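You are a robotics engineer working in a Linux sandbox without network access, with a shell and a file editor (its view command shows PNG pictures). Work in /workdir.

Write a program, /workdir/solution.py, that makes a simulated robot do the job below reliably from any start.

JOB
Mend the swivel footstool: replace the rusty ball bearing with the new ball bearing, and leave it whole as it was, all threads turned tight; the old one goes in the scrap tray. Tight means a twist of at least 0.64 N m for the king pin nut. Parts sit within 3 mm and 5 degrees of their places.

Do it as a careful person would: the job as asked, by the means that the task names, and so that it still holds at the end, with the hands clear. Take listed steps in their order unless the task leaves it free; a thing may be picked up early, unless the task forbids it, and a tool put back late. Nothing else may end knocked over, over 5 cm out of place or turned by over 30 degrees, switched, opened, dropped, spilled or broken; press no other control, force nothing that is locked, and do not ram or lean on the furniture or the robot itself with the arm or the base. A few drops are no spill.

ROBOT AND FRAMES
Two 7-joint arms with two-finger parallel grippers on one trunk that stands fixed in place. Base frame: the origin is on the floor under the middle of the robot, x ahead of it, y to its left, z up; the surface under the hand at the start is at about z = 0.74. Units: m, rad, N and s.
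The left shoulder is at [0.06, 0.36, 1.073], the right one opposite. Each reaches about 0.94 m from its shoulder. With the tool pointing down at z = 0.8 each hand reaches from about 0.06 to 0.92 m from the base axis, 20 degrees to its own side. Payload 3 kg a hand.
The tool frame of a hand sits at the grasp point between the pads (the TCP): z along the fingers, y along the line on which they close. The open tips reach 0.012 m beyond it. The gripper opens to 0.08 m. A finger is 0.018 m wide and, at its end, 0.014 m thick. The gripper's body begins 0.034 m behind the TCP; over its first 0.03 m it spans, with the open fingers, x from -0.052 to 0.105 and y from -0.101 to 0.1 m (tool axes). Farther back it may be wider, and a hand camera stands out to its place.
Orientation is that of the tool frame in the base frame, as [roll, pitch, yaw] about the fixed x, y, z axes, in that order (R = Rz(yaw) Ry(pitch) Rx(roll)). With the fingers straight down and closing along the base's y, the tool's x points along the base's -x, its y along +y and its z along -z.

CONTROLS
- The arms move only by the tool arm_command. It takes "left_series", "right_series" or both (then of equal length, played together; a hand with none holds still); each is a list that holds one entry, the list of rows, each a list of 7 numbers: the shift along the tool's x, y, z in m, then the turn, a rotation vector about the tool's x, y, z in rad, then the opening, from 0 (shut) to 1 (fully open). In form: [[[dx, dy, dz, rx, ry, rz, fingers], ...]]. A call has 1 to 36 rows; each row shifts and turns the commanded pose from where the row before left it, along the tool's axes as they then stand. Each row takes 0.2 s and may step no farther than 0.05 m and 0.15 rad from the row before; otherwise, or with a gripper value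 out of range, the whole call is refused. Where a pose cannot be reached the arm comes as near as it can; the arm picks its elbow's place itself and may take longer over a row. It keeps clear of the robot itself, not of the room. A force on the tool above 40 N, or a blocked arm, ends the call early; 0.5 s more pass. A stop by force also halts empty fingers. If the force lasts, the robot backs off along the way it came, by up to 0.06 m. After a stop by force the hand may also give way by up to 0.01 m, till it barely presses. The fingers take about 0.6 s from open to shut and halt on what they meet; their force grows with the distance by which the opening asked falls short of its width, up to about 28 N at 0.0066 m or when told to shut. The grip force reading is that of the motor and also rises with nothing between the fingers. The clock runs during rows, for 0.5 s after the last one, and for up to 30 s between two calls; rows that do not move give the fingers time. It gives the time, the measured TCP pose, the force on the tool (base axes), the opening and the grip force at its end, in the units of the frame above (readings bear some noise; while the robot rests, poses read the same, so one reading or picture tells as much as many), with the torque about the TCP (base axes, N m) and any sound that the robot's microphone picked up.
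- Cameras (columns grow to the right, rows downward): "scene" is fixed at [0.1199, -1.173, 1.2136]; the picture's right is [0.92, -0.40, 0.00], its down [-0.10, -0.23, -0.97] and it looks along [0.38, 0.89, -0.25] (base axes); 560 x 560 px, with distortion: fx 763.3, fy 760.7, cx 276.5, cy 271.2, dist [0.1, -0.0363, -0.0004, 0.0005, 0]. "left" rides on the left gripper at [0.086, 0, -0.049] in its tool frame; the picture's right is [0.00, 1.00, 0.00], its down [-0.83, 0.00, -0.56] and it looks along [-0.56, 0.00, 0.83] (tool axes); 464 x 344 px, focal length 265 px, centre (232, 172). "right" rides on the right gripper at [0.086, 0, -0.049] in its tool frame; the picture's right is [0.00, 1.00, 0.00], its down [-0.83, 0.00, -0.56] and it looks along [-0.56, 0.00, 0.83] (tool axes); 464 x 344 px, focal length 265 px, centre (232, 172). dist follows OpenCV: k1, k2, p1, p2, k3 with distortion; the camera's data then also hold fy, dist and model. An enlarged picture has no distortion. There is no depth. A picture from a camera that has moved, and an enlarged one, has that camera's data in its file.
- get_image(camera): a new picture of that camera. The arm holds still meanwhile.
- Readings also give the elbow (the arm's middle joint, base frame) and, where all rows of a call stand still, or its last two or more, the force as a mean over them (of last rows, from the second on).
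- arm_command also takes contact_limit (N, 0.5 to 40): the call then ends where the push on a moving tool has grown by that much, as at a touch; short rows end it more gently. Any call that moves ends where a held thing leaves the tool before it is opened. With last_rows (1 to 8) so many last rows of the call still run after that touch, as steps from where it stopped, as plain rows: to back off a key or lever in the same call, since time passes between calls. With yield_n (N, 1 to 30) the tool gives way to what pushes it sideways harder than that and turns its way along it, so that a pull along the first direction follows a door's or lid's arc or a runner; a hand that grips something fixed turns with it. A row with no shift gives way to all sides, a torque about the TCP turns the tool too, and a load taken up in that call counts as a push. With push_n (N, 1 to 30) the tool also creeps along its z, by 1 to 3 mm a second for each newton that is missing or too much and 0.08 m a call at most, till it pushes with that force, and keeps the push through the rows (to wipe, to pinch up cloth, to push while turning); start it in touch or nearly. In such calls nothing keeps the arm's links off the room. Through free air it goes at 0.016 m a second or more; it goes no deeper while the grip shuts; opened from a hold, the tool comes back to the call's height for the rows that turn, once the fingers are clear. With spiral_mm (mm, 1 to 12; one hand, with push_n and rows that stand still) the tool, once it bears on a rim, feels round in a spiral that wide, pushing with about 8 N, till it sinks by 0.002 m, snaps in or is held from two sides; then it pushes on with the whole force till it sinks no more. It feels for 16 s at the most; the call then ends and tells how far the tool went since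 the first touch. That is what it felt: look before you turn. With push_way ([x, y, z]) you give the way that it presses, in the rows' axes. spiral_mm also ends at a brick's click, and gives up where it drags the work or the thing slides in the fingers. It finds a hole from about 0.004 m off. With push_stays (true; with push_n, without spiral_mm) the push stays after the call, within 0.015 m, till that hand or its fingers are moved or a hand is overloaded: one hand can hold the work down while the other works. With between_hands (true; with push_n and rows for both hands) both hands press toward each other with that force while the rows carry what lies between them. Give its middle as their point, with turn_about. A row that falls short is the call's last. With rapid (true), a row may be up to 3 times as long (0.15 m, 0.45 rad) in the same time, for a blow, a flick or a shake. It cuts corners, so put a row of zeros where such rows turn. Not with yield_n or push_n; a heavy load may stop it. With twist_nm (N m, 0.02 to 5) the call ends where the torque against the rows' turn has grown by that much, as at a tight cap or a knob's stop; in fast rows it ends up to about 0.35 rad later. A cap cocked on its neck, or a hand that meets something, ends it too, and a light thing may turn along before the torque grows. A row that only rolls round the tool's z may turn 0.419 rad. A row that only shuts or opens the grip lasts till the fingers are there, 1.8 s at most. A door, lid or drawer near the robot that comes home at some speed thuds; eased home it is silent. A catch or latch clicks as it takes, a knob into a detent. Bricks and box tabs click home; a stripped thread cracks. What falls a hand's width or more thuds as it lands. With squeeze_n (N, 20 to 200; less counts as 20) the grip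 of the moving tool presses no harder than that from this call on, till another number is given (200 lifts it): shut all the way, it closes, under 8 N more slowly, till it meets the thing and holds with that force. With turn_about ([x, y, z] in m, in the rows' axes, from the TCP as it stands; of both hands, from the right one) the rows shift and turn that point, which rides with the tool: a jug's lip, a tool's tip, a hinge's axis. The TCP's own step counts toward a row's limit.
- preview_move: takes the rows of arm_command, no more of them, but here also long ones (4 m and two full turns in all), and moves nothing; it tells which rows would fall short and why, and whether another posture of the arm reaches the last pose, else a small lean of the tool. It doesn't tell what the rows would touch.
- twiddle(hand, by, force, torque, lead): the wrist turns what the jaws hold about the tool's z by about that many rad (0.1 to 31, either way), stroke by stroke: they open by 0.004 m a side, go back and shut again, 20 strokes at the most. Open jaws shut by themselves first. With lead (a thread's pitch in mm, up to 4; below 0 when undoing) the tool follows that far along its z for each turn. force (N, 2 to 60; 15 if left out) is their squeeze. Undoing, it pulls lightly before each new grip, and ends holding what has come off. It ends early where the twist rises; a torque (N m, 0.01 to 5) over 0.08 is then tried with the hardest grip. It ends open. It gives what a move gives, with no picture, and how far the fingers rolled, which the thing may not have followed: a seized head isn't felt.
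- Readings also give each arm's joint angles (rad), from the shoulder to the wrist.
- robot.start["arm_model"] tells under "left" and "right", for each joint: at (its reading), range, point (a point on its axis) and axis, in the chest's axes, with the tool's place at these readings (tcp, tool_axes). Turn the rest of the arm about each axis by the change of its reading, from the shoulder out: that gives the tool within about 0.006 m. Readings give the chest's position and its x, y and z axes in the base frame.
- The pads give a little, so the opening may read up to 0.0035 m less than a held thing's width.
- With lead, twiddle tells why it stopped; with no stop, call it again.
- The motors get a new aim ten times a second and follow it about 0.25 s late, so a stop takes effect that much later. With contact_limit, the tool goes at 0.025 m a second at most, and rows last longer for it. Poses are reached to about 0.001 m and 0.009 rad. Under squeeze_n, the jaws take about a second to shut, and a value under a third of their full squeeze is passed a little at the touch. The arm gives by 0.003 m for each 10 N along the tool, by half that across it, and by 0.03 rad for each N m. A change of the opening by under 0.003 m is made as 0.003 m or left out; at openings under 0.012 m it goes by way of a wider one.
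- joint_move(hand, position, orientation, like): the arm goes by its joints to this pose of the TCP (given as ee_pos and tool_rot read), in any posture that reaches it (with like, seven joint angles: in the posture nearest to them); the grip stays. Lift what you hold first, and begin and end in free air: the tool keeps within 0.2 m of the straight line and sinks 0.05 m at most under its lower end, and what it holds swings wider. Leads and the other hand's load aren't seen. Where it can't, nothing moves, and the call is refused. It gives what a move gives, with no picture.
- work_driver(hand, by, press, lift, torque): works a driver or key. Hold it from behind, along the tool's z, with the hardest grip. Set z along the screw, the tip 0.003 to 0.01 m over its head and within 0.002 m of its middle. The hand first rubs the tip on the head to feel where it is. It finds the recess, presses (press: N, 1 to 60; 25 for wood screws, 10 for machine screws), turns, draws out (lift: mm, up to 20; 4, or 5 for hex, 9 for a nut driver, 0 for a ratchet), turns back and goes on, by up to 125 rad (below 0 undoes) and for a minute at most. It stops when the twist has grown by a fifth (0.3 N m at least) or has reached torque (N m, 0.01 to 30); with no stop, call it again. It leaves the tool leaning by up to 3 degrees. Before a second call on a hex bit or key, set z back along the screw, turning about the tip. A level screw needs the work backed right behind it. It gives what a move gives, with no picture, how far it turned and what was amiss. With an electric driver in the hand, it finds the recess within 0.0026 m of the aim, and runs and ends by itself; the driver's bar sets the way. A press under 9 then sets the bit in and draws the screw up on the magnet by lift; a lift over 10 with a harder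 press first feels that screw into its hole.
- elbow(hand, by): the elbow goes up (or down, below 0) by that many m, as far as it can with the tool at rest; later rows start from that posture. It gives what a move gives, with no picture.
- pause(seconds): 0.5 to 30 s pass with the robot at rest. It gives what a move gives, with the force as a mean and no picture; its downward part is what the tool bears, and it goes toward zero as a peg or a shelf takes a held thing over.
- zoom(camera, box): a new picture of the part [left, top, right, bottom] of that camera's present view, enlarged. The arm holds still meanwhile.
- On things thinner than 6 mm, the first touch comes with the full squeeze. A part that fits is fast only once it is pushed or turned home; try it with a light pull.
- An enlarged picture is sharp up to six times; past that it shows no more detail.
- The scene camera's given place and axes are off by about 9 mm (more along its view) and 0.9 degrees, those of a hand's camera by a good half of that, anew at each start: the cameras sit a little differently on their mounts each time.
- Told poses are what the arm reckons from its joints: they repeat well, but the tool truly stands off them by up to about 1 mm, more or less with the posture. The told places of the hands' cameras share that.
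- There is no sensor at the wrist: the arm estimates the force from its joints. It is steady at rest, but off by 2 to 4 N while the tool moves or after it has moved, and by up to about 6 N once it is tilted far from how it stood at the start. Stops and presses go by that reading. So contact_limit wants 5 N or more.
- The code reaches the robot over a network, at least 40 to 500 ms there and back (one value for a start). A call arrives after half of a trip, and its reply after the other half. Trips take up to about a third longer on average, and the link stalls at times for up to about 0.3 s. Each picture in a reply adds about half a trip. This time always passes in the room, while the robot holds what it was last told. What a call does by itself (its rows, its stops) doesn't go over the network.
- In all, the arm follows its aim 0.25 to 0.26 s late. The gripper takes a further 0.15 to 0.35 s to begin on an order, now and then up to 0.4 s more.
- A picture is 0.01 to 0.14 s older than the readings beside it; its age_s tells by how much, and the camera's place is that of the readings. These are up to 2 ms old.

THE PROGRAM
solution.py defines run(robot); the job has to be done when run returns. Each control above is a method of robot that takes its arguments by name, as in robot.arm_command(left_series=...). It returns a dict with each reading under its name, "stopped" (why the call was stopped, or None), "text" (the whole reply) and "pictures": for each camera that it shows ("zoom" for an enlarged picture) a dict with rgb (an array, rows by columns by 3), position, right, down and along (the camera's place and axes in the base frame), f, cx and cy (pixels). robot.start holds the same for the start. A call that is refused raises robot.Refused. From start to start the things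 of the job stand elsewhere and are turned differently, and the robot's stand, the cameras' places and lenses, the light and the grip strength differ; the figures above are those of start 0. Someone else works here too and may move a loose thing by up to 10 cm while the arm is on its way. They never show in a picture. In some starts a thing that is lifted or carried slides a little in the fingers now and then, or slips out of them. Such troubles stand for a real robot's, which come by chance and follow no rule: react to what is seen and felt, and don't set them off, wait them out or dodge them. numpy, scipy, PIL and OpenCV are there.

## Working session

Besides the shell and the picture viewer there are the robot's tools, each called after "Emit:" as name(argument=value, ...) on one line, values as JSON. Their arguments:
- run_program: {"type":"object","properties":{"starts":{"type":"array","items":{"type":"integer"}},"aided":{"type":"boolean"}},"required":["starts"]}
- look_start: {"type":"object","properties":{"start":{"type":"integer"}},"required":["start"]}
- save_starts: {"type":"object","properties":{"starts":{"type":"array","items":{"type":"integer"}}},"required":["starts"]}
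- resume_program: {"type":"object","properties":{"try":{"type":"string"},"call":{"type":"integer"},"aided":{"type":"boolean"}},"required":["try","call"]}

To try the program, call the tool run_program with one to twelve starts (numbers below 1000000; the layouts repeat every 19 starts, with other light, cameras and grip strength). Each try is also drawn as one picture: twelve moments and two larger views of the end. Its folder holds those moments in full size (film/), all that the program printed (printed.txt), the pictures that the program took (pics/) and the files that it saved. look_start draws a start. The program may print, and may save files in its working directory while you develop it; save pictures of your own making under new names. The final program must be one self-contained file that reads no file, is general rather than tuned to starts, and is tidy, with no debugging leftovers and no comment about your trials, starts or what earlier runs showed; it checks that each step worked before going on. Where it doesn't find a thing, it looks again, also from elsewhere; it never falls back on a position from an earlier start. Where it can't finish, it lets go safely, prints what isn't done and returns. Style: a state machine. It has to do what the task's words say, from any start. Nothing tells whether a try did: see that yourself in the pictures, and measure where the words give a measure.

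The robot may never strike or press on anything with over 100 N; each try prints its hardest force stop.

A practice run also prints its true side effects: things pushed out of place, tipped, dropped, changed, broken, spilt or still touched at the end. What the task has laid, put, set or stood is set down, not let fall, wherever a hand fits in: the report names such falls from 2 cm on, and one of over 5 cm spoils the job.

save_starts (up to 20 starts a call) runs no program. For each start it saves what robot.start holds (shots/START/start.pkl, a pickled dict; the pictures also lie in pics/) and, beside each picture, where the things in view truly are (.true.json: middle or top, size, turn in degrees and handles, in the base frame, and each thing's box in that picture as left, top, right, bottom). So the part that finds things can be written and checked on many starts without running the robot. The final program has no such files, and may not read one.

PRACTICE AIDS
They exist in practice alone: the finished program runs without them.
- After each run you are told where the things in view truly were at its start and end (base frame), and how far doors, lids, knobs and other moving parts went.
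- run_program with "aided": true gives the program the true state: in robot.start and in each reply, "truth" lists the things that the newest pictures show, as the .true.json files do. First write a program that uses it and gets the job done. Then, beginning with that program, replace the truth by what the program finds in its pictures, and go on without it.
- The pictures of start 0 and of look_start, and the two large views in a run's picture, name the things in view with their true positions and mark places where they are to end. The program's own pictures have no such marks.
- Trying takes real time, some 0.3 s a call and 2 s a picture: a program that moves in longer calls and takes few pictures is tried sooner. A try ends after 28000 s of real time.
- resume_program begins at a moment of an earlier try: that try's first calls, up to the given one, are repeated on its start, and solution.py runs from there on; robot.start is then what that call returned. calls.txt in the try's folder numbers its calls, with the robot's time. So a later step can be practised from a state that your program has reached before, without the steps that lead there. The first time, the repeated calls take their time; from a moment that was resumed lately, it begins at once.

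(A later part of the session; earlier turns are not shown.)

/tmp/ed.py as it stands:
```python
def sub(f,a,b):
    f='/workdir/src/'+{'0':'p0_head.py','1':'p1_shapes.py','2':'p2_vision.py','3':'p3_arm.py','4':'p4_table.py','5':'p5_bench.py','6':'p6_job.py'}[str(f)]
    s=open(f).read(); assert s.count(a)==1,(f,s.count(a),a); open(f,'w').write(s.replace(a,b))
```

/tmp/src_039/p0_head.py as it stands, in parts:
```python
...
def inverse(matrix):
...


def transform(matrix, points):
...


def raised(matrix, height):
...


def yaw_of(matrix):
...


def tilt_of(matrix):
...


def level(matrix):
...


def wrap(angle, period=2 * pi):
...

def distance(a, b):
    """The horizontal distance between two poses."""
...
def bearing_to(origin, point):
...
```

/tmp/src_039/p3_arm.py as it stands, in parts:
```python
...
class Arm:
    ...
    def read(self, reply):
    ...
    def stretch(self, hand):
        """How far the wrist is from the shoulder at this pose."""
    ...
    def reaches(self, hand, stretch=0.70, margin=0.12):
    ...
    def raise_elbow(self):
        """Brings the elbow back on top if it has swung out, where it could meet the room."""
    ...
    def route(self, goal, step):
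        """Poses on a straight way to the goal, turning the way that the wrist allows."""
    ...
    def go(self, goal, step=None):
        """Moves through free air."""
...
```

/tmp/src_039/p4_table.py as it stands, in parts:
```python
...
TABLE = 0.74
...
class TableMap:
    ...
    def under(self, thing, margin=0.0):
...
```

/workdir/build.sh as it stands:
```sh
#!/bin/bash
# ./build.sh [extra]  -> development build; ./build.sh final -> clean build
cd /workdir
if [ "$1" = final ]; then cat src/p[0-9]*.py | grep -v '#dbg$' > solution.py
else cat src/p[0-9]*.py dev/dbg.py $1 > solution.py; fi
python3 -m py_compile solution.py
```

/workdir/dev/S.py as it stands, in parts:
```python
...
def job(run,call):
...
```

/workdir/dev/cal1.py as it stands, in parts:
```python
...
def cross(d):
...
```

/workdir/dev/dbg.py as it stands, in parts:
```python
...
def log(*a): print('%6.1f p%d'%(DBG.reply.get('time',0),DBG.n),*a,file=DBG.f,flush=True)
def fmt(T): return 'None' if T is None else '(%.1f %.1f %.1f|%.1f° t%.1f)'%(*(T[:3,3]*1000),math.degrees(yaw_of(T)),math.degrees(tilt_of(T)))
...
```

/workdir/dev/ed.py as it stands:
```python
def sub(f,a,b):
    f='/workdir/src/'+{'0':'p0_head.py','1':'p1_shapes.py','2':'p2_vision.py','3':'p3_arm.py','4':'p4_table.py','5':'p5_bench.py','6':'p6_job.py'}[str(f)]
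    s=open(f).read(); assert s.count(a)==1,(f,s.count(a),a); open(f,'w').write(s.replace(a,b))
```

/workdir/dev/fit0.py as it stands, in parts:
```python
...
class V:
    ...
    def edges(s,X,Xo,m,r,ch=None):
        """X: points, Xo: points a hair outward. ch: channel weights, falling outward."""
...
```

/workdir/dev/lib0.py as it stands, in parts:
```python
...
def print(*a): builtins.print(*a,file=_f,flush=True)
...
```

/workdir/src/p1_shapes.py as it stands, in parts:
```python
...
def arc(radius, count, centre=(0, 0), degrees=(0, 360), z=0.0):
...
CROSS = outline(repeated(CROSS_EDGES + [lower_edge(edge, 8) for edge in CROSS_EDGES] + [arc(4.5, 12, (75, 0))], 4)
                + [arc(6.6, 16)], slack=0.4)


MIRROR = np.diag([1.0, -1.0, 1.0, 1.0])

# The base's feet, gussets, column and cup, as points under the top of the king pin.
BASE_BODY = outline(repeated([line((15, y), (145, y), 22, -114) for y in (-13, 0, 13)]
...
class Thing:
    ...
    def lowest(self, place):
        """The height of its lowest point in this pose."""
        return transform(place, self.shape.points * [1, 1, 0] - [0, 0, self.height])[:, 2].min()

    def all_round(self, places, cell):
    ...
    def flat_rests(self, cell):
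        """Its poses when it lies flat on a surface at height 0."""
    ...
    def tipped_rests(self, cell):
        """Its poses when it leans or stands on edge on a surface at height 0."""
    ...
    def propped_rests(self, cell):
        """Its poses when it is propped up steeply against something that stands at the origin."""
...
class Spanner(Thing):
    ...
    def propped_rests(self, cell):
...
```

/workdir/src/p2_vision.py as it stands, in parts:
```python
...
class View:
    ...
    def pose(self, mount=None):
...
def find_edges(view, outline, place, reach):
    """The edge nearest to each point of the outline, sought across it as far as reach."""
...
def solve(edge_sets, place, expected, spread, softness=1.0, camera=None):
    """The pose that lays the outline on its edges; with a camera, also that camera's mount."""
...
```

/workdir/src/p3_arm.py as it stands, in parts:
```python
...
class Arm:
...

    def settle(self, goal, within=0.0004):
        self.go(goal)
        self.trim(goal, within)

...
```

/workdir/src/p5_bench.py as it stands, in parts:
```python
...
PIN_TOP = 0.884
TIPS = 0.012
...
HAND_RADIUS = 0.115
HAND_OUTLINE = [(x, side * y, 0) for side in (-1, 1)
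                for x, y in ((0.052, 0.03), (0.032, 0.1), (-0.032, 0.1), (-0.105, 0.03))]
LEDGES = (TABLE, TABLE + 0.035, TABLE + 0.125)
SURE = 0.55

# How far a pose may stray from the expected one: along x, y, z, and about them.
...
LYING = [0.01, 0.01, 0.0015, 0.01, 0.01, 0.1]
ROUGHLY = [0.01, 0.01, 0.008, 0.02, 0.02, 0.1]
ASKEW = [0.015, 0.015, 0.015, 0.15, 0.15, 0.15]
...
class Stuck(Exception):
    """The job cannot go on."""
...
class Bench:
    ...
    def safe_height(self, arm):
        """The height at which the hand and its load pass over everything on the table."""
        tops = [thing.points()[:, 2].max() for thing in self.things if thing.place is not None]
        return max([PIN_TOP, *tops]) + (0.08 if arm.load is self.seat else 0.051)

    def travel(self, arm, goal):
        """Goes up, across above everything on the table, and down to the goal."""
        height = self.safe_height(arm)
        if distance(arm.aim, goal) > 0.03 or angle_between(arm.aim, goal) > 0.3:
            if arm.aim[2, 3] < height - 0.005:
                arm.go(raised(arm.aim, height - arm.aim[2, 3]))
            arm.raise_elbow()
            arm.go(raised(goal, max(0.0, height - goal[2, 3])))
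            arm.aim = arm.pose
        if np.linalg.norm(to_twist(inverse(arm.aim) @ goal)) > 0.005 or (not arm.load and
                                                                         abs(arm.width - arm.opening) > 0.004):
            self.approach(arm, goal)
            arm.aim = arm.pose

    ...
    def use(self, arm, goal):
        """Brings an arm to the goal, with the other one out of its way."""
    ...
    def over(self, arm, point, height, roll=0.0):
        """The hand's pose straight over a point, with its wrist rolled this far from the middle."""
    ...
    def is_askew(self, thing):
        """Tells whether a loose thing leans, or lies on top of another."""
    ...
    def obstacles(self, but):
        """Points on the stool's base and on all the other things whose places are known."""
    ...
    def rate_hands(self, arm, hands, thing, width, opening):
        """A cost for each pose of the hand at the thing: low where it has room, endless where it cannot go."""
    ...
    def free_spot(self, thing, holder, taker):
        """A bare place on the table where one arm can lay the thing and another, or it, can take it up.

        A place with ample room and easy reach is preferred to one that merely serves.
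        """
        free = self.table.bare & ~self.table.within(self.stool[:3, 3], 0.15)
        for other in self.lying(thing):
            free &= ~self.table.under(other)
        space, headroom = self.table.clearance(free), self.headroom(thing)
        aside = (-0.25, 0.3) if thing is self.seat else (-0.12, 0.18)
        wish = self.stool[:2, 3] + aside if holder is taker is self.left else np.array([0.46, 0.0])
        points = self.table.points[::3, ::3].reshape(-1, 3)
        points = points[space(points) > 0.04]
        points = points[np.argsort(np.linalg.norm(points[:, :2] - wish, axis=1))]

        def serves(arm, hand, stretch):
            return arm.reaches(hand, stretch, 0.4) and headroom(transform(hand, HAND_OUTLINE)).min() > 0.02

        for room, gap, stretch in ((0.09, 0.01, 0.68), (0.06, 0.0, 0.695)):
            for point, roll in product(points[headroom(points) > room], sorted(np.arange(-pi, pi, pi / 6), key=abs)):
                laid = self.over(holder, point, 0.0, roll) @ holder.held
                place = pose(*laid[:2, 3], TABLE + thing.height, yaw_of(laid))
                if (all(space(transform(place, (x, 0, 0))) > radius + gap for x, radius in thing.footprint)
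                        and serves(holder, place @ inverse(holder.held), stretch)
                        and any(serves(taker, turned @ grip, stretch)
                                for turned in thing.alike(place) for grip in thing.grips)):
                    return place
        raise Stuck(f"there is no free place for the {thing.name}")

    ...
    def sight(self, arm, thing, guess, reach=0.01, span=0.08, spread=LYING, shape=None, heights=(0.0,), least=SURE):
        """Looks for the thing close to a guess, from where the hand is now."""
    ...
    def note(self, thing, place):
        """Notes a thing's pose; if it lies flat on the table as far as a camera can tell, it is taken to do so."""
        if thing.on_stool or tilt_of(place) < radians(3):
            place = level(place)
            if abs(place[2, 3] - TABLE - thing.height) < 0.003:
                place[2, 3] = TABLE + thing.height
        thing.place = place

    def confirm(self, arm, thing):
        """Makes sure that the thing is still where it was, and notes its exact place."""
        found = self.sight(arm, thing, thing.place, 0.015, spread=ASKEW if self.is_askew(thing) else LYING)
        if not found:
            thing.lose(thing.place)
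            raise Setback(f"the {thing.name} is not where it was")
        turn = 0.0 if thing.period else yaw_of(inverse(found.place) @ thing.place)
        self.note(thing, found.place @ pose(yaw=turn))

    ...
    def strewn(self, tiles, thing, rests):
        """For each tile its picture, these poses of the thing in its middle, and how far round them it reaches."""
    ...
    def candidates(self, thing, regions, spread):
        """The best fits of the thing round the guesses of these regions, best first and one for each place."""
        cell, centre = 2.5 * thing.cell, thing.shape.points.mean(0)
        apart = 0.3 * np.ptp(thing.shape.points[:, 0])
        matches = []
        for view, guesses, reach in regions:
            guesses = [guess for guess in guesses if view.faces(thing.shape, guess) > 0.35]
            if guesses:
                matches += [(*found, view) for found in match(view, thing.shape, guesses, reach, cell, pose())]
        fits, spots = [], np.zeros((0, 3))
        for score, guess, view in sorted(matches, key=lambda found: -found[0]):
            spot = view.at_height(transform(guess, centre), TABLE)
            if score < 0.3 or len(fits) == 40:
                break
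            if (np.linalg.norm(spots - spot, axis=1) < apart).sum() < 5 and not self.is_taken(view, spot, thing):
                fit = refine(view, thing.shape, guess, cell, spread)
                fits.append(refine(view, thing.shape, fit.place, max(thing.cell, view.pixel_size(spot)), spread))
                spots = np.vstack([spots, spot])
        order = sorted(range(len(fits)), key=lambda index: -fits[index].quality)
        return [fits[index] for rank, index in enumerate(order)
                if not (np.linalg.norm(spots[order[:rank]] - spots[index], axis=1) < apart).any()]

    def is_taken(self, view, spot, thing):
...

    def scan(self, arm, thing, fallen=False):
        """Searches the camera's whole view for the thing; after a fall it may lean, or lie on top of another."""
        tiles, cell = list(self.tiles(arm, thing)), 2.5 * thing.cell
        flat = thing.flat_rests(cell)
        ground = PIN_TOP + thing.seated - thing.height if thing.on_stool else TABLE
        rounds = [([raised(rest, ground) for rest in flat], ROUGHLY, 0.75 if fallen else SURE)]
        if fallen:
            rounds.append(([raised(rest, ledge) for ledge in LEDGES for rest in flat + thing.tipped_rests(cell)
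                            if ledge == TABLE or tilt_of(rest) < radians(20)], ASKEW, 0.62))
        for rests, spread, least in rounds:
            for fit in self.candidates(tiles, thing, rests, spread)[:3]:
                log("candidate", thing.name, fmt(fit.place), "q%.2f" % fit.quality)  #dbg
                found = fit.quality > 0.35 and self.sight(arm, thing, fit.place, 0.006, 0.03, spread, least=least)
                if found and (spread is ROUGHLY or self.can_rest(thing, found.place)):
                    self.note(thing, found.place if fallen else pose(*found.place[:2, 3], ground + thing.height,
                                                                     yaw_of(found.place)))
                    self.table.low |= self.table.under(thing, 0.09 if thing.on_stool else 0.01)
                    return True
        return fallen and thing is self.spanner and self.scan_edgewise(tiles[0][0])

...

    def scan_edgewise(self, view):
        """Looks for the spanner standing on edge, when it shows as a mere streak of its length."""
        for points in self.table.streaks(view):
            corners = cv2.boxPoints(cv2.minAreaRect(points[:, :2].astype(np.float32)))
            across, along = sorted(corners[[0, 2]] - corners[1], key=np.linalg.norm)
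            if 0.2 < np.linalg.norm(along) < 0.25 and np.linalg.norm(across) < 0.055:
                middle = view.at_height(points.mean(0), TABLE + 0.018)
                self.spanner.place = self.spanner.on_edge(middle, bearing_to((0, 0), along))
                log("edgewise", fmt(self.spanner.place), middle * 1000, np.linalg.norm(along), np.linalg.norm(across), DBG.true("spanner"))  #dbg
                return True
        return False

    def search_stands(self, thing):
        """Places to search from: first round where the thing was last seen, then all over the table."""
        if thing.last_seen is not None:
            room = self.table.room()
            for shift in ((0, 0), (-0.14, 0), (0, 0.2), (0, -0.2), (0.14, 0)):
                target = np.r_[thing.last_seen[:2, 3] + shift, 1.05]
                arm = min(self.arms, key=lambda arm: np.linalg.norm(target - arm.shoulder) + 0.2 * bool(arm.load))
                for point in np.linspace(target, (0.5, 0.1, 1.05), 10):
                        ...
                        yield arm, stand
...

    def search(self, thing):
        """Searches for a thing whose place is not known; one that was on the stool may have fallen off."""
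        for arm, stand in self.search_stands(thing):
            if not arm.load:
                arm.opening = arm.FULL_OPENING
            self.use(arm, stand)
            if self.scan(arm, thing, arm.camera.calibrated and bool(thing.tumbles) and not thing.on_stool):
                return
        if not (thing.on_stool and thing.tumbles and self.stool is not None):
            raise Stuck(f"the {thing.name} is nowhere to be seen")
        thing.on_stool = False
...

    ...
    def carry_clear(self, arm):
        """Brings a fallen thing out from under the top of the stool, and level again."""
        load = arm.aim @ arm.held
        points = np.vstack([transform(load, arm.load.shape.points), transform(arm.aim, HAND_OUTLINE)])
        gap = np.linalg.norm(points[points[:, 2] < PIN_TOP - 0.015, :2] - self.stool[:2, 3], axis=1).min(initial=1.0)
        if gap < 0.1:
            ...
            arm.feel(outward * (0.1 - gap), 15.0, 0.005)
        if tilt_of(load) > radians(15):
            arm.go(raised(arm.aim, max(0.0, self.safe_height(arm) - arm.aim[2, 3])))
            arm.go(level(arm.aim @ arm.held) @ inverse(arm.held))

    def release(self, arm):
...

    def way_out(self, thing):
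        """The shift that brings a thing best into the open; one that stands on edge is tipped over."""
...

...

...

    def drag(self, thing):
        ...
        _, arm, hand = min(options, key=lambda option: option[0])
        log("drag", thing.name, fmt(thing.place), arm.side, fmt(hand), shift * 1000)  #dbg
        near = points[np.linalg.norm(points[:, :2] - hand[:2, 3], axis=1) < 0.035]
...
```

```bash
cd /workdir; cat > /tmp/e.py <<'E'
exec(open('dev/ed.py').read())
sub(5,'''        tops = [thing.points()[:, 2].max() for thing in self.things if thing.place is not None]
        return max([PIN_TOP, *tops]) + (0.08 if arm.load is self.seat else 0.051)
''','''        tops = [thing.points()[:, 2].max() for thing in self.things if thing.place is not None]
        hang = arm.aim[2, 3] - arm.load.lowest(arm.aim @ arm.held) if arm.load else TIPS
        return max([PIN_TOP, *tops]) + hang + 0.039
''')
sub(5,'''            arm.raise_elbow()
            arm.go(raised(goal, max(0.0, height - goal[2, 3])))
            arm.aim = arm.pose
''','''            arm.raise_elbow()
            arm.swing_over(raised(goal, max(0.0, height - goal[2, 3])))
''')
sub(3,'''    def settle(self, goal, within=0.0004):''','''    def swing_over(self, goal):
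        """Moves high over the table, by way of nearer points if the straight way would overstretch the arm."""
        excess = max(map(self.stretch, self.route(goal, 0.045))) - max(0.714, self.stretch(goal))
        if excess > 0.002:
            inward = pose(*pose(yaw=bearing_to(goal[:3, 3], self.shoulder))[:3, 0] * (excess + 0.02))
            self.go(inward @ self.aim)
            self.go(inward @ goal)
        self.go(goal)
        self.aim = self.pose

    def settle(self, goal, within=0.0004):''')
sub(5,'''        """Brings a fallen thing out from under the top of the stool, and level again."""
        load = arm.aim @ arm.held
        points = np.vstack([transform(load, arm.load.shape.points), transform(arm.aim, HAND_OUTLINE)])
''','''        """Brings a fallen thing out from under the top of the stool."""
        points = transform(arm.aim, np.vstack([transform(arm.held, arm.load.shape.points), HAND_OUTLINE]))
''')
sub(5,'''        if tilt_of(load) > radians(15):
            arm.go(raised(arm.aim, max(0.0, self.safe_height(arm) - arm.aim[2, 3])))
            arm.go(level(arm.aim @ arm.held) @ inverse(arm.held))
''','')
sub(5,'''        if thing.on_stool or tilt_of(place) < radians(3):
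            place = level(place)
            if abs(place[2, 3] - TABLE - thing.height) < 0.003:
                place[2, 3] = TABLE + thing.height
        thing.place = place
''','''        flat = pose(*place[:2, 3], TABLE + thing.height, yaw_of(place))
        rise = transform(place - flat, thing.shape.points)[:, 2]
        if abs(rise.mean()) < 0.003 and np.ptp(rise) < 0.008 and tilt_of(place) < radians(15):
            thing.place = flat
        else:
            thing.place = level(place) if thing.on_stool else place
''')
sub(5,'''        found = self.sight(arm, thing, thing.place, 0.015, spread=ASKEW if self.is_askew(thing) else LYING)
''','''        found = self.sight(arm, thing, thing.place, 0.015, least=FAIR if self.is_askew(thing) else SURE)
''')
sub(5,'''SURE = 0.55
''','''FAIR, SURE = 0.45, 0.55
''')
a=open('src/p5_bench.py').read()
i=a.index('    def scan(self, arm, thing, fallen=False):'); k=a.index('    def scan_edgewise')
a=a[:i]+'''    def scan(self, arm, thing):
        """Searches the camera's whole view for a thing that lies level, on the table or in its place on the stool."""
        ground = PIN_TOP + thing.seated - thing.height if thing.on_stool else TABLE
        rests = [raised(rest, ground) for rest in thing.flat_rests(2.5 * thing.cell)]
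        for fit in self.candidates(thing, self.strewn(self.tiles(arm, thing), thing, rests), ROUGHLY):
            found = self.sight(arm, thing, fit.place, 0.006, 0.03, ROUGHLY)
            if found:
                thing.place = pose(*found.place[:2, 3], ground + thing.height, yaw_of(found.place))
                self.table.low |= self.table.under(thing, 0.09 if thing.on_stool else 0.01)
                return True
        return False

    def scan_fallen(self, arm, thing):
        """Searches the camera's whole view for a thing that may lie flat, lean, or lie on top of another."""
        tiles, cell = list(self.tiles(arm, thing)), 2.5 * thing.cell
        flat, view = thing.flat_rests(cell), tiles[0][0]
        tipped = [raised(rest, ledge) for ledge in LEDGES for rest in flat + thing.tipped_rests(cell)
                  if ledge == TABLE or tilt_of(rest) < radians(20)]
        propped = [pose(*self.stool[:2, 3], TABLE) @ rest for rest in thing.propped_rests(cell)]
        for regions, spread, least in (
                (self.strewn(tiles, thing, [raised(rest, TABLE) for rest in flat]), ROUGHLY, 0.7),
                ([*self.strewn(tiles, thing, tipped), (view, propped, 0.05)], ASKEW, FAIR)):
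            for fit in self.candidates(thing, regions, spread):
                found = self.sight(arm, thing, fit.place, 0.006, 0.03, spread, least=least)
                place = self.cross_check(arm, thing, found) if found else None
                if place is not None:
                    self.note(thing, place)
                    self.table.low |= self.table.under(thing, 0.01)
                    return True
        return thing is self.spanner and self.scan_edgewise(view)

    def stands_round(self, arm, point, back, yaws):
        """The poses in which the hand's camera looks down and inward at a point, where the arm can take them."""
        room = self.table.room()
        stands = [pose(*point[:2], 1.05, yaw) @ pose(-back, pitch=radians(24)) for yaw in yaws]
        return [stand for stand in stands if arm.reaches(stand) and room(stand[:3, 3]) > HAND_RADIUS]

    def cross_check(self, arm, thing, first):
        """Looks at a fallen thing from a second place; gives the pose on which both views agree, or None."""
        start, shape = arm.aim, thing.shape
        middle = transform(first.place, shape.points.mean(0))

        def eye(hand):
            return (hand @ arm.camera.place())[:3, 3]

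        def squareness(hand):
            return (eye(hand) - middle) @ first.place[:3, 2] / np.linalg.norm(eye(hand) - middle)

        if not self.can_rest(thing, first.place, 0.03):
            return None
        stands = [stand for back in (0.03, 0.1, 0.17) for stand in self.stands_round(arm, middle, back, YAWS)
                  if np.linalg.norm(eye(stand) - eye(start)) > 0.08]
        if not stands:
            return first.place if first.quality > 0.7 else None
        self.travel(arm, max(stands, key=squareness))
        second = self.sight(arm, thing, first.place, 0.015, 0.06, ASKEW, shape, least=FAIR)
        if second:
            place, edge_sets = second.place, [first.edges, second.edges]
            for softness, reach in ((8.0, 1.5), (2.0, 1.0), (1.0, 0.6)):
                place = solve(edge_sets, place, second.place, ASKEW, softness)
                edge_sets = [find_edges(edges.view, shape, place, reach * thing.cell) for edges in edge_sets]
            qualities = [edges.quality for edges in edge_sets]
            log("both views", fmt(place), np.array(qualities), "low %.1f" % (1000 * (thing.lowest(place) - TABLE)))  #dbg
            if min(qualities) > 0.35 and max(qualities) > SURE and self.can_rest(thing, place, 0.006):
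                return place
        self.travel(arm, start)
        return None

    def can_rest(self, thing, place, slack):
        """Tells whether the thing would lie over open table in this pose, and not below it."""
        middle = transform(place, thing.shape.points.mean(0))
        return thing.lowest(place) > TABLE - slack and self.table.room()(middle) > 0.02

'''+a[k:]
open('src/p5_bench.py','w').write(a)
sub(5,'''        """The best fits of the thing round the guesses of these regions, best first and one for each place."""''',
'''        """The three best fits of the thing round the guesses of these regions, each at another place."""''')
sub(5,'''        return [fits[index] for rank, index in enumerate(order)
                if not (np.linalg.norm(spots[order[:rank]] - spots[index], axis=1) < apart).any()]
''','''        log("candidates", thing.name, [(fmt(fits[index].place), round(float(fits[index].quality), 2)) for index in order[:2]])  #dbg
        return [fits[index] for rank, index in enumerate(order) if fits[index].quality > 0.35
                and not (np.linalg.norm(spots[order[:rank]] - spots[index], axis=1) < apart).any()][:3]
''')
sub(5,'''        """Places to search from: first round where the thing was last seen, then all over the table."""
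        if thing.last_seen is not None:
            room = self.table.room()
''','''        """Places to search from: round the stool or the spot where the thing was last seen, then all over."""
        if thing.last_seen is not None:
            room = self.table.room()
            if self.stool is not None and distance(thing.last_seen, self.stool) < 0.15:
                yaws = bearing_to(thing.last_seen[:3, 3], self.stool[:3, 3]) + np.radians([0, 70, -70, 140, -140])
                yield from ((self.left, stand) for stand in self.stands_round(self.left, self.stool[:3, 3], 0.07, yaws))
''')
sub(5,'''        for arm, stand in self.search_stands(thing):
            if not arm.load:
                arm.opening = arm.FULL_OPENING
            self.use(arm, stand)
            if self.scan(arm, thing, arm.camera.calibrated and bool(thing.tumbles) and not thing.on_stool):
                return
        if not (thing.on_stool and thing.tumbles and self.stool is not None):
''','''        may_fall = bool(thing.tumbles) and self.stool is not None
        for arm, stand in self.search_stands(thing):
            if not arm.load:
                arm.opening = arm.FULL_OPENING
            self.use(arm, stand)
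            if (self.scan_fallen if may_fall and not thing.on_stool else self.scan)(arm, thing):
                return
        if not (may_fall and thing.on_stool):
''')
sub(5,'''LEDGES = (''','''YAWS = np.arange(-pi, pi, pi / 6)
LEDGES = (''')
sub(5,'''sorted(np.arange(-pi, pi, pi / 6), key=abs)''','''sorted(YAWS, key=abs)''')
a=open('src/p5_bench.py').read()
i=a.index('    def way_out(self, thing):'); k=a.index('''        log("drag", thing.name''')
a=a[:i]+'''    def ways_out(self, thing):
        """The shifts that bring a thing into the open, best first; one that stands on edge is tipped over."""
        points, others = thing.points()[::2, :2], KDTree(self.obstacles(thing)[:, :2])
        ways, lengths = [pose(yaw=yaw)[:3, 0] for yaw in np.arange(0, 2 * pi, pi / 12)], (0.03, 0.05, 0.08)
        if tilt_of(thing.place) > radians(72):
            ways, lengths = [way for way in ways if abs(way @ thing.place[:3, 2]) > 0.85], (0.03,)

        def worth(shift):
            gaps = [np.minimum(others.query(points + share * shift[:2])[0], 0.06) for share in (0.3, 0.65, 1.0)]
            remote = np.linalg.norm(points.mean(0) + shift[:2] - (0.5, 0.2))
            return np.mean(gaps) + np.min(gaps, axis=1).mean() - 0.3 * max(0.25, remote)

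        return sorted((way * length for way in ways for length in lengths), key=worth, reverse=True)

    def plan_drag(self, thing):
        """The arm, the pose in which its shut fingertips rest on the thing, and the shift to drag it by."""
        points = thing.points()
        middle = points.mean(0)
        radii = np.linalg.norm(points - middle, axis=1)
        rim = points[radii > 0.5 * radii.max()]
        spots = middle + 0.7 * (rim[::len(rim) // 12] - middle)
        options = []
        for arm in (arm for arm in self.arms if not arm.load):
            hands = [self.over(arm, spot, TIPS + 0.002, roll) @ pose(pitch=radians(lean))
                     for spot in spots for roll in YAWS for lean in (0, -18, 25, -35)]
            costs = self.rate_hands(arm, hands, thing, 0.0, 0.0)
            options += [(cost, arm, hand) for cost, hand in zip(costs, hands) if np.isfinite(cost)]
        for shift in self.ways_out(thing):
            across = np.cross(shift, [0, 0, 1]) / np.linalg.norm(shift)
            plans = [(cost + 30 * abs((hand[:3, 3] - middle) @ across), arm, hand)
                     for cost, arm, hand in options if arm.reaches(pose(*shift) @ hand)]
            if plans:
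                return *min(plans, key=lambda plan: plan[0])[1:], shift
        raise Stuck(f"the {thing.name} is out of reach")

    def drag(self, thing):
        """Presses the shut fingertips on a thing that they cannot get round, and draws it into the open."""
        arm, hand, shift = self.plan_drag(thing)
        points = thing.points()
'''+a[k:]
open('src/p5_bench.py','w').write(a)
E
python3 /tmp/e.py; ./build.sh final; python3 dev/lint.py; grep -n "fallen\|\.scan(" src/*.py | cut -c1-150
```

```text
unused local turn moved
unused local points surroundings
unused local side __init__
unused local trial misfit
unused local mount misfit
unused local open_table streaks
unused local x hand_room
unused local y hand_room
unused local z hand_room
unused local guess right_way_round
unused local centred strewn
unused local middle strewn
unused local room stands_round
unused local reach cross_check
unused local pitches sight_load
unused local across plan_drag
unused local view study_seat
unused local way study_seat
unused local floor tray_places
unused local start start_nut
unused local point steadying_pose
unused local across seat_jaw
unused local sway seat_jaw
unused local start seat_jaw
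unused local rest seat_jaw
unused globals {'run'}
unused methods set() unused attrs set()
unknown attrs {'TOOL_AXES', 'FULL_OPENING', 'CELL', 'WRIST_BEHIND', 'WRIST_ASIDE'}
long []
src/p1_shapes.py:176:    """The spanner, whose jaw points to the other side when it has fallen on its back."""
src/p5_bench.py:318:    def scan_fallen(self, arm, thing):
src/p5_bench.py:344:        """Looks at a fallen thing from a second place; gives the pose on which both views agree, or None."""
src/p5_bench.py:410:        """Searches for a thing whose place is not known; one that was on the stool may have fallen off."""
src/p5_bench.py:416:            if (self.scan_fallen if may_fall and not thing.on_stool else self.scan)(arm, thing):
src/p5_bench.py:549:        """Brings a fallen thing out from under the top of the stool."""
src/p6_job.py:130:                        self.scan(arm, thing)
src/p6_job.py:712:        """Takes up a fallen thing that leans on or lies over another; then goes back to the interrupted state."""
```

```bash
cd /workdir; cat > /tmp/e.py <<'E'
exec(open('dev/ed.py').read())
sub(1,'''        """The height of its lowest point in this pose."""
        return transform(place, self.shape.points * [1, 1, 0] - [0, 0, self.height])[:, 2].min()
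''','''        """The height of its lowest point in this pose: on its rim, or on the pegs farther in."""
        underside = [self.shape.points * [share, share, 0] - [0, 0, depth]
                     for share, depth in ((1.0, min(self.height, THICKEST_RIM)), (0.65, self.height))]
        return transform(place, underside)[..., 2].min()
''')
sub(1,'''MIRROR = np.diag([1.0, -1.0, 1.0, 1.0])
''','''MIRROR = np.diag([1.0, -1.0, 1.0, 1.0])
THICKEST_RIM = 0.017
''')
sub(1,'''                + [arc(6.6, 16)], slack=0.4)


MIRROR''','''                + [arc(6.6, 16)], slack=0.4)

MIRROR''')
sub(5,'''        return [stand for stand in stands if arm.reaches(stand) and room(stand[:3, 3]) > HAND_RADIUS]
''','''        return [stand for stand in stands if arm.reaches(stand)
                and (room(stand[:3, 3]) > HAND_RADIUS or distance(stand, self.stool) < 0.2)]
''')
E
python3 /tmp/e.py; cat > /tmp/t.py <<'E'
import sys; sys.path.insert(0,'/workdir/dev')
import S,glob,numpy as np
M=S.M
for k in (2,18,34,5,54,8):
    run='039_start%d'%k
    cs=sorted(int(f.split('_')[-1][:-4]) for f in glob.glob('/workdir/runs/'+run+'/state_*.pkl'))
    j=S.job(run,cs[-1])
    out=[int(round(np.degrees(M.wrap(M.yaw_of(s)+np.pi)))) for s in j.stands_round(j.left,j.stool[:3,3],0.07,M.YAWS)]
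    print(k,np.round(j.stool[:2,3],2),out)
    mid=j.stool[:3,3]+[0.05,0.06,-0.06]
    for b in (0.03,0.1,0.17): print('    ',b,[int(round(np.degrees(M.wrap(M.yaw_of(s)+np.pi)))) for s in j.stands_round(j.left,mid,b,M.YAWS)])
E
python3 /tmp/t.py
```

```text
2 [0.79 0.17] [0, 30, 60, 90, -120, -90, -30]
     0.03 [0, 30, 60, -30]
     0.1 []
     0.17 [120, 150, 180, -150, -120]
18 [0.8  0.23] [0, 30, 60, 90, 120, -120, -90, -30]
     0.03 [0, 30, 60]
     0.1 []
     0.17 [120, 150, 180, -150, -120]
34 [0.8  0.28] [0, 30, 60, 90, 120, -150, -120, -90, -30]
     0.03 [0, 30, 60]
     0.1 []
     0.17 [150, 180, -150, -120]
5 [0.77 0.3 ] [0, 30, 60, 90, 120, 150, 180, -150, -120, -90]
     0.03 [0, 30, 60, 90, -90]
     0.1 [60, 90, 120, 150, 180, -150, -120, -90]
     0.17 [150, 180, -150, -120, -90]
54 [0.63 0.32] [0, 30, 60, 90, 120, 150, 180, -150, -120, -90]
     0.03 [0, 30, 60, 90, 120, 150, 180, -150, -120, -90]
     0.1 [0, 30, 60, 90, 120, 150, 180, -150, -120, -90]
     0.17 [120, 150, 180, -150, -120, -90]
8 [0.59 0.23] [0, 30, 60, 90, 120, 150, 180, -150, -120, -90, -30]
     0.03 [0, 30, 60, 90, 120, 150, 180, -150, -120, -90, -30]
     0.1 [0, 30, 60, 90, 120, 150, 180, -150, -120, -90, -30]
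     0.17 [0, 30, 60, 90, 120, 150, 180, -150, -120, -30]
```

```bash
cd /workdir; cat > /tmp/x.py <<'E'
SEED=2; TOTAL=5; DROP={'spanner':(0.3,3,0.15),'seat':(0.45,2,0.3)}; STOP_AT='unscrew_nut'
E
cat dev/x_drop.py >> /tmp/x.py; ./build.sh /tmp/x.py
```

```text
(no output)
```

Emit:
run_program(starts=[54,2,18,4,8,27,5,29,14,34,23,7], aided=true)

```text
start 54: the program ran to its end; ended at 2305 s after 763 calls; force stops 0; side effects: swivel spanner is still touched; picture: runs/040_start54/film.png
truly, at the start (base frame, m): footstool base middle [0.634, 0.318, 0.812], turned -50.0 degrees; new ball bearing middle [0.701, 0.044, 0.745], turned -82.0 degrees; seat cross middle [0.634, 0.318, 0.871], turned -50.0 degrees; round wooden seat middle [0.634, 0.318, 0.886], turned -50.0 degrees; king pin nut middle [0.634, 0.318, 0.88], turned -50.0 degrees; swivel scrap top [0.707, -0.099, 0.744], turned -91.0 degrees; spanner middle [0.551, -0.016, 0.745], turned -60.0 degrees; scrap tray middle [0.707, -0.099, 0.752], turned -91.0 degrees; leaflet middle [0.89, -0.139, 0.873], turned -88.0 degrees
truly, at the end (base frame, m): footstool base middle [0.634, 0.318, 0.812], turned -50.0 degrees; new ball bearing middle [0.701, 0.044, 0.745], turned -82.0 degrees; bearing ring middle [0.634, 0.318, 0.862], turned -55.0 degrees; seat cross middle [0.634, 0.318, 0.871], turned -49.0 degrees; round wooden seat middle [0.48, 0.485, 0.763], turned 6.0 degrees; king pin nut middle [0.634, 0.318, 0.88], turned -14.0 degrees; rusty ball bearing middle [0.634, 0.318, 0.853], turned -56.0 degrees; spanner middle [0.567, 0.411, 0.914], turned -57.0 degrees
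Trying again, since the seat slipped out of the fingers.
Trying again, since the seat slipped out of the fingers.
Trying again, since the spanner slipped out of the fingers.
Trying again, since the spanner slipped out of the fingers.
Trying again, since the spanner slipped out of the fingers.
Trying again, since the spanner slipped out of the fingers.
Trying again, since the spanner slipped out of the fingers.
Trying again, since the spanner slipped out of the fingers.

start 2: the program ran to its end; ended at 341 s after 188 calls; force stops 0; side effects: none; picture: runs/040_start2/film.png
truly, at the start (base frame, m): footstool base middle [0.785, 0.167, 0.812], turned -19.0 degrees; new ball bearing middle [0.701, -0.126, 0.745], turned -69.0 degrees; seat cross middle [0.785, 0.167, 0.871], turned -19.0 degrees; round wooden seat middle [0.785, 0.167, 0.886], turned -19.0 degrees; swivel scrap top [0.677, -0.242, 0.744], turned -90.0 degrees; scrap tray middle [0.677, -0.242, 0.752], turned -90.0 degrees; spanner middle [0.556, -0.2, 0.745], turned -75.0 degrees; leaflet middle [0.897, -0.273, 0.873], turned -91.0 degrees
truly, at the end (base frame, m): footstool base middle [0.785, 0.167, 0.812], turned -19.0 degrees; new ball bearing middle [0.701, -0.126, 0.745], turned -69.0 degrees; bearing ring middle [0.785, 0.166, 0.862], turned -25.0 degrees; seat cross middle [0.786, 0.167, 0.871], turned -37.0 degrees; round wooden seat middle [0.623, 0.361, 0.763], turned -11.0 degrees; king pin nut middle [0.785, 0.167, 0.88], turned -19.0 degrees; swivel scrap top [0.677, -0.242, 0.744], turned -90.0 degrees
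Trying again, since the seat slipped out of the fingers.
Trying again, since the seat slipped out of the fingers.
Trying again, since the spanner slipped out of the fingers.
Leaving a step undone, since the spanner is out of reach.
Not done: the rusty bearing is not in the tray; the new bearing is not in the stool; the nut is not tightened; the spanner is not back in its place; the seat is not back on.

start 18: the program ran to its end; ended at 1775 s after 551 calls; force stops 0; side effects: none; picture: runs/040_start18/film.png
truly, at the start (base frame, m): footstool base middle [0.799, 0.236, 0.812], turned -6.0 degrees; new ball bearing middle [0.75, -0.055, 0.745], turned -107.0 degrees; seat cross middle [0.799, 0.236, 0.871], turned -6.0 degrees; round wooden seat middle [0.799, 0.236, 0.886], turned -6.0 degrees; king pin nut middle [0.799, 0.236, 0.88], turned -6.0 degrees; swivel scrap top [0.756, -0.232, 0.744], turned -105.0 degrees; spanner middle [0.618, -0.192, 0.745], turned -83.0 degrees
truly, at the end (base frame, m): footstool base middle [0.798, 0.236, 0.812], turned -6.0 degrees; new ball bearing middle [0.75, -0.055, 0.745], turned -107.0 degrees; bearing ring middle [0.798, 0.236, 0.862], turned 12.0 degrees; seat cross middle [0.798, 0.236, 0.871], turned 74.0 degrees; round wooden seat middle [0.55, 0.531, 0.763], turned 19.0 degrees; king pin nut middle [0.798, 0.236, 0.88], turned -6.0 degrees; rusty ball bearing middle [0.799, 0.236, 0.853], turned 1.0 degrees; swivel scrap top [0.756, -0.232, 0.744], turned -105.0 degrees
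Trying again, since the spanner slipped out of the fingers.
Trying again, since the fingers missed the spanner.
Trying again, since the fingers missed the spanner.
Trying again, since the spanner is not where it was.
Leaving a step undone, since the spanner is nowhere to be seen.
Not done: the rusty bearing is not in the tray; the new bearing is not in the stool; the nut is not tightened; the spanner is not back in its place; the seat is not back on.

start 4: the program ran to its end; ended at 2295 s after 911 calls; force stops 0; side effects: none; picture: runs/040_start4/film.png
truly, at the start (base frame, m): footstool base middle [0.677, 0.19, 0.812], turned -85.0 degrees; new ball bearing middle [0.762, -0.062, 0.745], turned -79.0 degrees; seat cross middle [0.677, 0.19, 0.871], turned -85.0 degrees; round wooden seat middle [0.677, 0.19, 0.886], turned -85.0 degrees; king pin nut middle [0.677, 0.19, 0.88], turned -85.0 degrees; swivel scrap top [0.794, -0.293, 0.744], turned -103.0 degrees; spanner middle [0.609, -0.216, 0.745], turned -56.0 degrees; scrap tray middle [0.794, -0.293, 0.752], turned -103.0 degrees
truly, at the end (base frame, m): footstool base middle [0.674, 0.189, 0.812], turned -85.0 degrees; new ball bearing middle [0.762, -0.062, 0.745], turned -79.0 degrees; bearing ring middle [0.674, 0.189, 0.862], turned -6.0 degrees; seat cross middle [0.673, 0.189, 0.871], turned 42.0 degrees; round wooden seat middle [0.431, 0.485, 0.763], turned 19.0 degrees; king pin nut middle [0.674, 0.189, 0.88], turned -85.0 degrees; swivel scrap top [0.794, -0.293, 0.744], turned -103.0 degrees; spanner middle [0.702, 0.443, 0.745], turned 35.0 degrees
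Trying again, since the seat slipped out of the fingers.
Trying again, since the spanner slipped out of the fingers.
Trying again, since the left hand met something on its way down.
Trying again, since the left hand met something on its way down.
Trying again, since the left hand met something on its way down.
Trying again, since the left hand met something on its way down.
Trying again, since the left hand met something on its way down.
Trying again, since the left arm was stopped: stopped in row 2 (left hand): the arm was blocked (forearm on something outside); the commanded pose is now the measured one.
Trying again, since the left arm was stopped: stopped in row 2 (left hand): the arm was blocked (forearm on something outside); the commanded pose is now the measured one.
Trying again, since the fingers came down on top of the spanner.
Trying again, since the fingers came down on top of the spanner.
Trying again, since the fingers came down on top of the spanner.
Trying again, since the fingers came down on top of the spanner.
Trying again, since the fingers missed the spanner.
Trying again, since the left arm fell short of its way.
Trying again, since the spanner slipped out of the fingers.
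Trying again, since the spanner slipped out of the fingers.

start 8: the program ran to its end; ended at 681 s after 315 calls; force stops 0; side effects: none; picture: runs/040_start8/film.png
truly, at the start (base frame, m): footstool base middle [0.589, 0.23, 0.812], turned -43.0 degrees; new ball bearing middle [0.599, -0.097, 0.745], turned -106.0 degrees; seat cross middle [0.589, 0.23, 0.871], turned -43.0 degrees; round wooden seat middle [0.589, 0.23, 0.886], turned -43.0 degrees; king pin nut middle [0.589, 0.23, 0.88], turned -43.0 degrees; swivel scrap top [0.645, -0.206, 0.744], turned -90.0 degrees; spanner middle [0.507, -0.103, 0.745], turned -81.0 degrees
truly, at the end (base frame, m): footstool base middle [0.589, 0.23, 0.812], turned -43.0 degrees; new ball bearing middle [0.599, -0.097, 0.745], turned -106.0 degrees; bearing ring middle [0.589, 0.23, 0.862], turned -43.0 degrees; seat cross middle [0.589, 0.229, 0.871], turned -42.0 degrees; round wooden seat middle [0.357, 0.545, 0.763], turned 32.0 degrees; king pin nut middle [0.589, 0.23, 0.88], turned -43.0 degrees; swivel scrap top [0.645, -0.206, 0.744], turned -90.0 degrees; spanner middle [0.621, 0.449, 0.745], turned 11.0 degrees
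Trying again, since the spanner slipped out of the fingers.
Trying again, since the spanner slipped out of the fingers.
Trying again, since the spanner slipped out of the fingers.

start 27: the program ran to its end; ended at 583 s after 313 calls; force stops 0; side effects: none; picture: runs/040_start27/film.png
truly, at the start (base frame, m): footstool base middle [0.589, 0.23, 0.812], turned -43.0 degrees; new ball bearing middle [0.599, -0.097, 0.745], turned -106.0 degrees; seat cross middle [0.589, 0.23, 0.871], turned -43.0 degrees; round wooden seat middle [0.589, 0.23, 0.886], turned -43.0 degrees; swivel scrap top [0.645, -0.206, 0.744], turned -90.0 degrees; spanner middle [0.507, -0.103, 0.745], turned -81.0 degrees; scrap tray middle [0.645, -0.206, 0.752], turned -90.0 degrees; leaflet middle [0.834, -0.204, 0.873], turned -85.0 degrees
truly, at the end (base frame, m): footstool base middle [0.589, 0.23, 0.812], turned -43.0 degrees; new ball bearing middle [0.599, -0.097, 0.745], turned -106.0 degrees; bearing ring middle [0.589, 0.229, 0.862], turned -42.0 degrees; seat cross middle [0.59, 0.23, 0.871], turned -32.0 degrees; round wooden seat middle [0.356, 0.546, 0.763], turned 32.0 degrees; king pin nut middle [0.589, 0.23, 0.88], turned -43.0 degrees; swivel scrap top [0.645, -0.206, 0.744], turned -90.0 degrees; spanner middle [0.557, 0.438, 0.745], turned 9.0 degrees
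Trying again, since the seat slipped out of the fingers.
Trying again, since the spanner slipped out of the fingers.
Trying again, since the spanner slipped out of the fingers.
Trying again, since the spanner slipped out of the fingers.

start 5: the program ran to its end; ended at 2247 s after 827 calls; force stops 0; side effects: none; picture: runs/040_start5/film.png
truly, at the start (base frame, m): footstool base middle [0.77, 0.299, 0.812], turned -82.0 degrees; new ball bearing middle [0.767, -0.019, 0.745], turned -123.0 degrees; bearing ring middle [0.77, 0.299, 0.862], turned -82.0 degrees; seat cross middle [0.77, 0.299, 0.871], turned -82.0 degrees; round wooden seat middle [0.77, 0.299, 0.886], turned -82.0 degrees; rusty ball bearing middle [0.77, 0.299, 0.853], turned -82.0 degrees; swivel scrap top [0.769, -0.163, 0.744], turned -115.0 degrees; spanner middle [0.618, -0.084, 0.745], turned -79.0 degrees
truly, at the end (base frame, m): footstool base middle [0.769, 0.299, 0.812], turned -82.0 degrees; new ball bearing middle [0.767, -0.019, 0.745], turned -123.0 degrees; bearing ring middle [0.77, 0.299, 0.862], turned -65.0 degrees; seat cross middle [0.769, 0.298, 0.871], turned -12.0 degrees; round wooden seat middle [0.52, 0.59, 0.763], turned 27.0 degrees; king pin nut middle [0.769, 0.299, 0.88], turned -82.0 degrees; swivel scrap top [0.769, -0.163, 0.744], turned -115.0 degrees
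Trying again, since the spanner slipped out of the fingers.
Trying again, since the left hand met something on its way down.
Trying again, since the left hand met something on its way down.
Trying again, since the left hand met something on its way down.
Trying again, since the left hand met something on its way down.
Trying again, since the left hand met something on its way down.
Leaving a step undone, since it does not come right.
Not done: the rusty bearing is not in the tray; the new bearing is not in the stool; the nut is not tightened; the spanner is not back in its place; the seat is not back on.

start 29: the program ran to its end; ended at 513 s after 258 calls; force stops 0; side effects: none; picture: runs/040_start29/film.png
truly, at the start (base frame, m): footstool base middle [0.641, 0.352, 0.812], turned -121.0 degrees; new ball bearing middle [0.699, 0.08, 0.745], turned -105.0 degrees; seat cross middle [0.641, 0.352, 0.871], turned -121.0 degrees; round wooden seat middle [0.641, 0.352, 0.886], turned -121.0 degrees; king pin nut middle [0.641, 0.352, 0.88], turned -121.0 degrees; swivel scrap top [0.755, -0.107, 0.744], turned -104.0 degrees; spanner middle [0.579, 0.014, 0.745], turned -117.0 degrees; scrap tray middle [0.755, -0.107, 0.752], turned -104.0 degrees
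truly, at the end (base frame, m): footstool base middle [0.64, 0.352, 0.812], turned -121.0 degrees; new ball bearing middle [0.699, 0.08, 0.745], turned -105.0 degrees; bearing ring middle [0.64, 0.352, 0.862], turned -121.0 degrees; seat cross middle [0.64, 0.351, 0.871], turned -129.0 degrees; round wooden seat middle [0.49, 0.52, 0.763], turned -140.0 degrees; king pin nut middle [0.64, 0.352, 0.88], turned -121.0 degrees; swivel scrap top [0.755, -0.107, 0.744], turned -104.0 degrees; spanner middle [0.779, 0.41, 0.745], turned -147.0 degrees
Trying again, since the seat slipped out of the fingers.
Trying again, since the seat slipped out of the fingers.
Trying again, since the spanner slipped out of the fingers.
Trying again, since the spanner slipped out of the fingers.
Trying again, since the spanner slipped out of the fingers.
Trying again, since the spanner slipped out of the fingers.

start 14: the program ran to its end; ended at 728 s after 313 calls; force stops 0; side effects: none; picture: runs/040_start14/film.png
truly, at the start (base frame, m): footstool base middle [0.684, 0.153, 0.812], turned -62.0 degrees; new ball bearing middle [0.613, -0.14, 0.745], turned -52.0 degrees; seat cross middle [0.684, 0.153, 0.871], turned -62.0 degrees; round wooden seat middle [0.684, 0.153, 0.886], turned -62.0 degrees; swivel scrap top [0.692, -0.266, 0.744], turned -106.0 degrees; scrap tray middle [0.692, -0.266, 0.752], turned -106.0 degrees; spanner middle [0.528, -0.183, 0.745], turned -88.0 degrees; leaflet middle [0.896, -0.272, 0.873], turned -82.0 degrees
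truly, at the end (base frame, m): footstool base middle [0.684, 0.153, 0.812], turned -62.0 degrees; new ball bearing middle [0.613, -0.14, 0.745], turned -52.0 degrees; bearing ring middle [0.684, 0.153, 0.862], turned -59.0 degrees; seat cross middle [0.684, 0.152, 0.871], turned -50.0 degrees; round wooden seat middle [0.431, 0.455, 0.763], turned 15.0 degrees; king pin nut middle [0.684, 0.153, 0.88], turned -62.0 degrees; swivel scrap top [0.692, -0.266, 0.744], turned -106.0 degrees; spanner middle [0.706, 0.394, 0.745], turned 30.0 degrees
Trying again, since the spanner slipped out of the fingers.
Trying again, since the spanner slipped out of the fingers.

start 34: the program ran to its end; ended at 1011 s after 382 calls; force stops 0; side effects: none; picture: runs/040_start34/film.png
truly, at the start (base frame, m): footstool base middle [0.797, 0.282, 0.812], turned 12.0 degrees; new ball bearing middle [0.764, 0.039, 0.745], turned -112.0 degrees; seat cross middle [0.797, 0.282, 0.871], turned 12.0 degrees; round wooden seat middle [0.797, 0.282, 0.886], turned 12.0 degrees; swivel scrap top [0.74, -0.116, 0.744], turned -108.0 degrees; spanner middle [0.626, -0.05, 0.745], turned -94.0 degrees
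truly, at the end (base frame, m): footstool base middle [0.796, 0.281, 0.812], turned 13.0 degrees; new ball bearing middle [0.764, 0.039, 0.745], turned -112.0 degrees; bearing ring middle [0.797, 0.282, 0.862], turned 27.0 degrees; seat cross middle [0.797, 0.281, 0.871], turned 54.0 degrees; round wooden seat middle [0.531, 0.609, 0.763], turned 19.0 degrees; king pin nut middle [0.796, 0.281, 0.88], turned 13.0 degrees; swivel scrap top [0.74, -0.116, 0.744], turned -108.0 degrees; spanner middle [0.737, 0.413, 0.745], turned -92.0 degrees
Trying again, since the seat slipped out of the fingers.
Trying again, since the seat slipped out of the fingers.
Trying again, since the spanner slipped out of the fingers.
Trying again, since the spanner slipped out of the fingers.

start 23: the program ran to its end; ended at 1382 s after 380 calls; force stops 0; side effects: none; picture: runs/040_start23/film.png
truly, at the start (base frame, m): footstool base middle [0.677, 0.19, 0.812], turned -85.0 degrees; new ball bearing middle [0.762, -0.062, 0.745], turned -79.0 degrees; bearing ring middle [0.677, 0.19, 0.862], turned -85.0 degrees; seat cross middle [0.677, 0.19, 0.871], turned -85.0 degrees; round wooden seat middle [0.677, 0.19, 0.886], turned -85.0 degrees; king pin nut middle [0.677, 0.19, 0.88], turned -85.0 degrees; rusty ball bearing middle [0.677, 0.19, 0.853], turned -85.0 degrees; swivel scrap top [0.794, -0.293, 0.744], turned -103.0 degrees; spanner middle [0.609, -0.216, 0.745], turned -56.0 degrees
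truly, at the end (base frame, m): footstool base middle [0.677, 0.19, 0.812], turned -85.0 degrees; new ball bearing middle [0.762, -0.062, 0.745], turned -79.0 degrees; bearing ring middle [0.677, 0.19, 0.862], turned -75.0 degrees; seat cross middle [0.676, 0.189, 0.871], turned -85.0 degrees; round wooden seat middle [0.446, 0.485, 0.763], turned 19.0 degrees; king pin nut middle [0.677, 0.19, 0.88], turned -85.0 degrees; rusty ball bearing middle [0.677, 0.19, 0.853], turned -79.0 degrees; swivel scrap top [0.794, -0.293, 0.744], turned -103.0 degrees
Trying again, since the spanner slipped out of the fingers.
Trying again, since the spanner slipped out of the fingers.
Leaving a step undone, since the spanner is nowhere to be seen.
Not done: the rusty bearing is not in the tray; the new bearing is not in the stool; the nut is not tightened; the spanner is not back in its place; the seat is not back on.

start 7: the program ran to its end; ended at 1045 s after 346 calls; force stops 0; side effects: none; picture: runs/040_start7/film.png
truly, at the start (base frame, m): footstool base middle [0.585, 0.172, 0.812], turned -20.0 degrees; new ball bearing middle [0.69, -0.076, 0.745], turned -119.0 degrees; seat cross middle [0.585, 0.172, 0.871], turned -20.0 degrees; round wooden seat middle [0.585, 0.172, 0.886], turned -20.0 degrees; swivel scrap top [0.692, -0.275, 0.744], turned -99.0 degrees; spanner middle [0.578, -0.211, 0.745], turned -86.0 degrees; scrap tray middle [0.692, -0.275, 0.752], turned -99.0 degrees
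truly, at the end (base frame, m): footstool base middle [0.585, 0.172, 0.812], turned -20.0 degrees; new ball bearing middle [0.69, -0.076, 0.745], turned -119.0 degrees; bearing ring middle [0.585, 0.172, 0.862], turned -25.0 degrees; seat cross middle [0.584, 0.172, 0.871], turned -44.0 degrees; round wooden seat middle [0.385, 0.486, 0.763], turned 21.0 degrees; king pin nut middle [0.585, 0.172, 0.88], turned -20.0 degrees; swivel scrap top [0.692, -0.275, 0.744], turned -99.0 degrees
Trying again, since the spanner slipped out of the fingers.
Trying again, since the spanner slipped out of the fingers.
Leaving a step undone, since the spanner is nowhere to be seen.
Not done: the rusty bearing is not in the tray; the new bearing is not in the stool; the nut is not tightened; the spanner is not back in its place; the seat is not back on.
```

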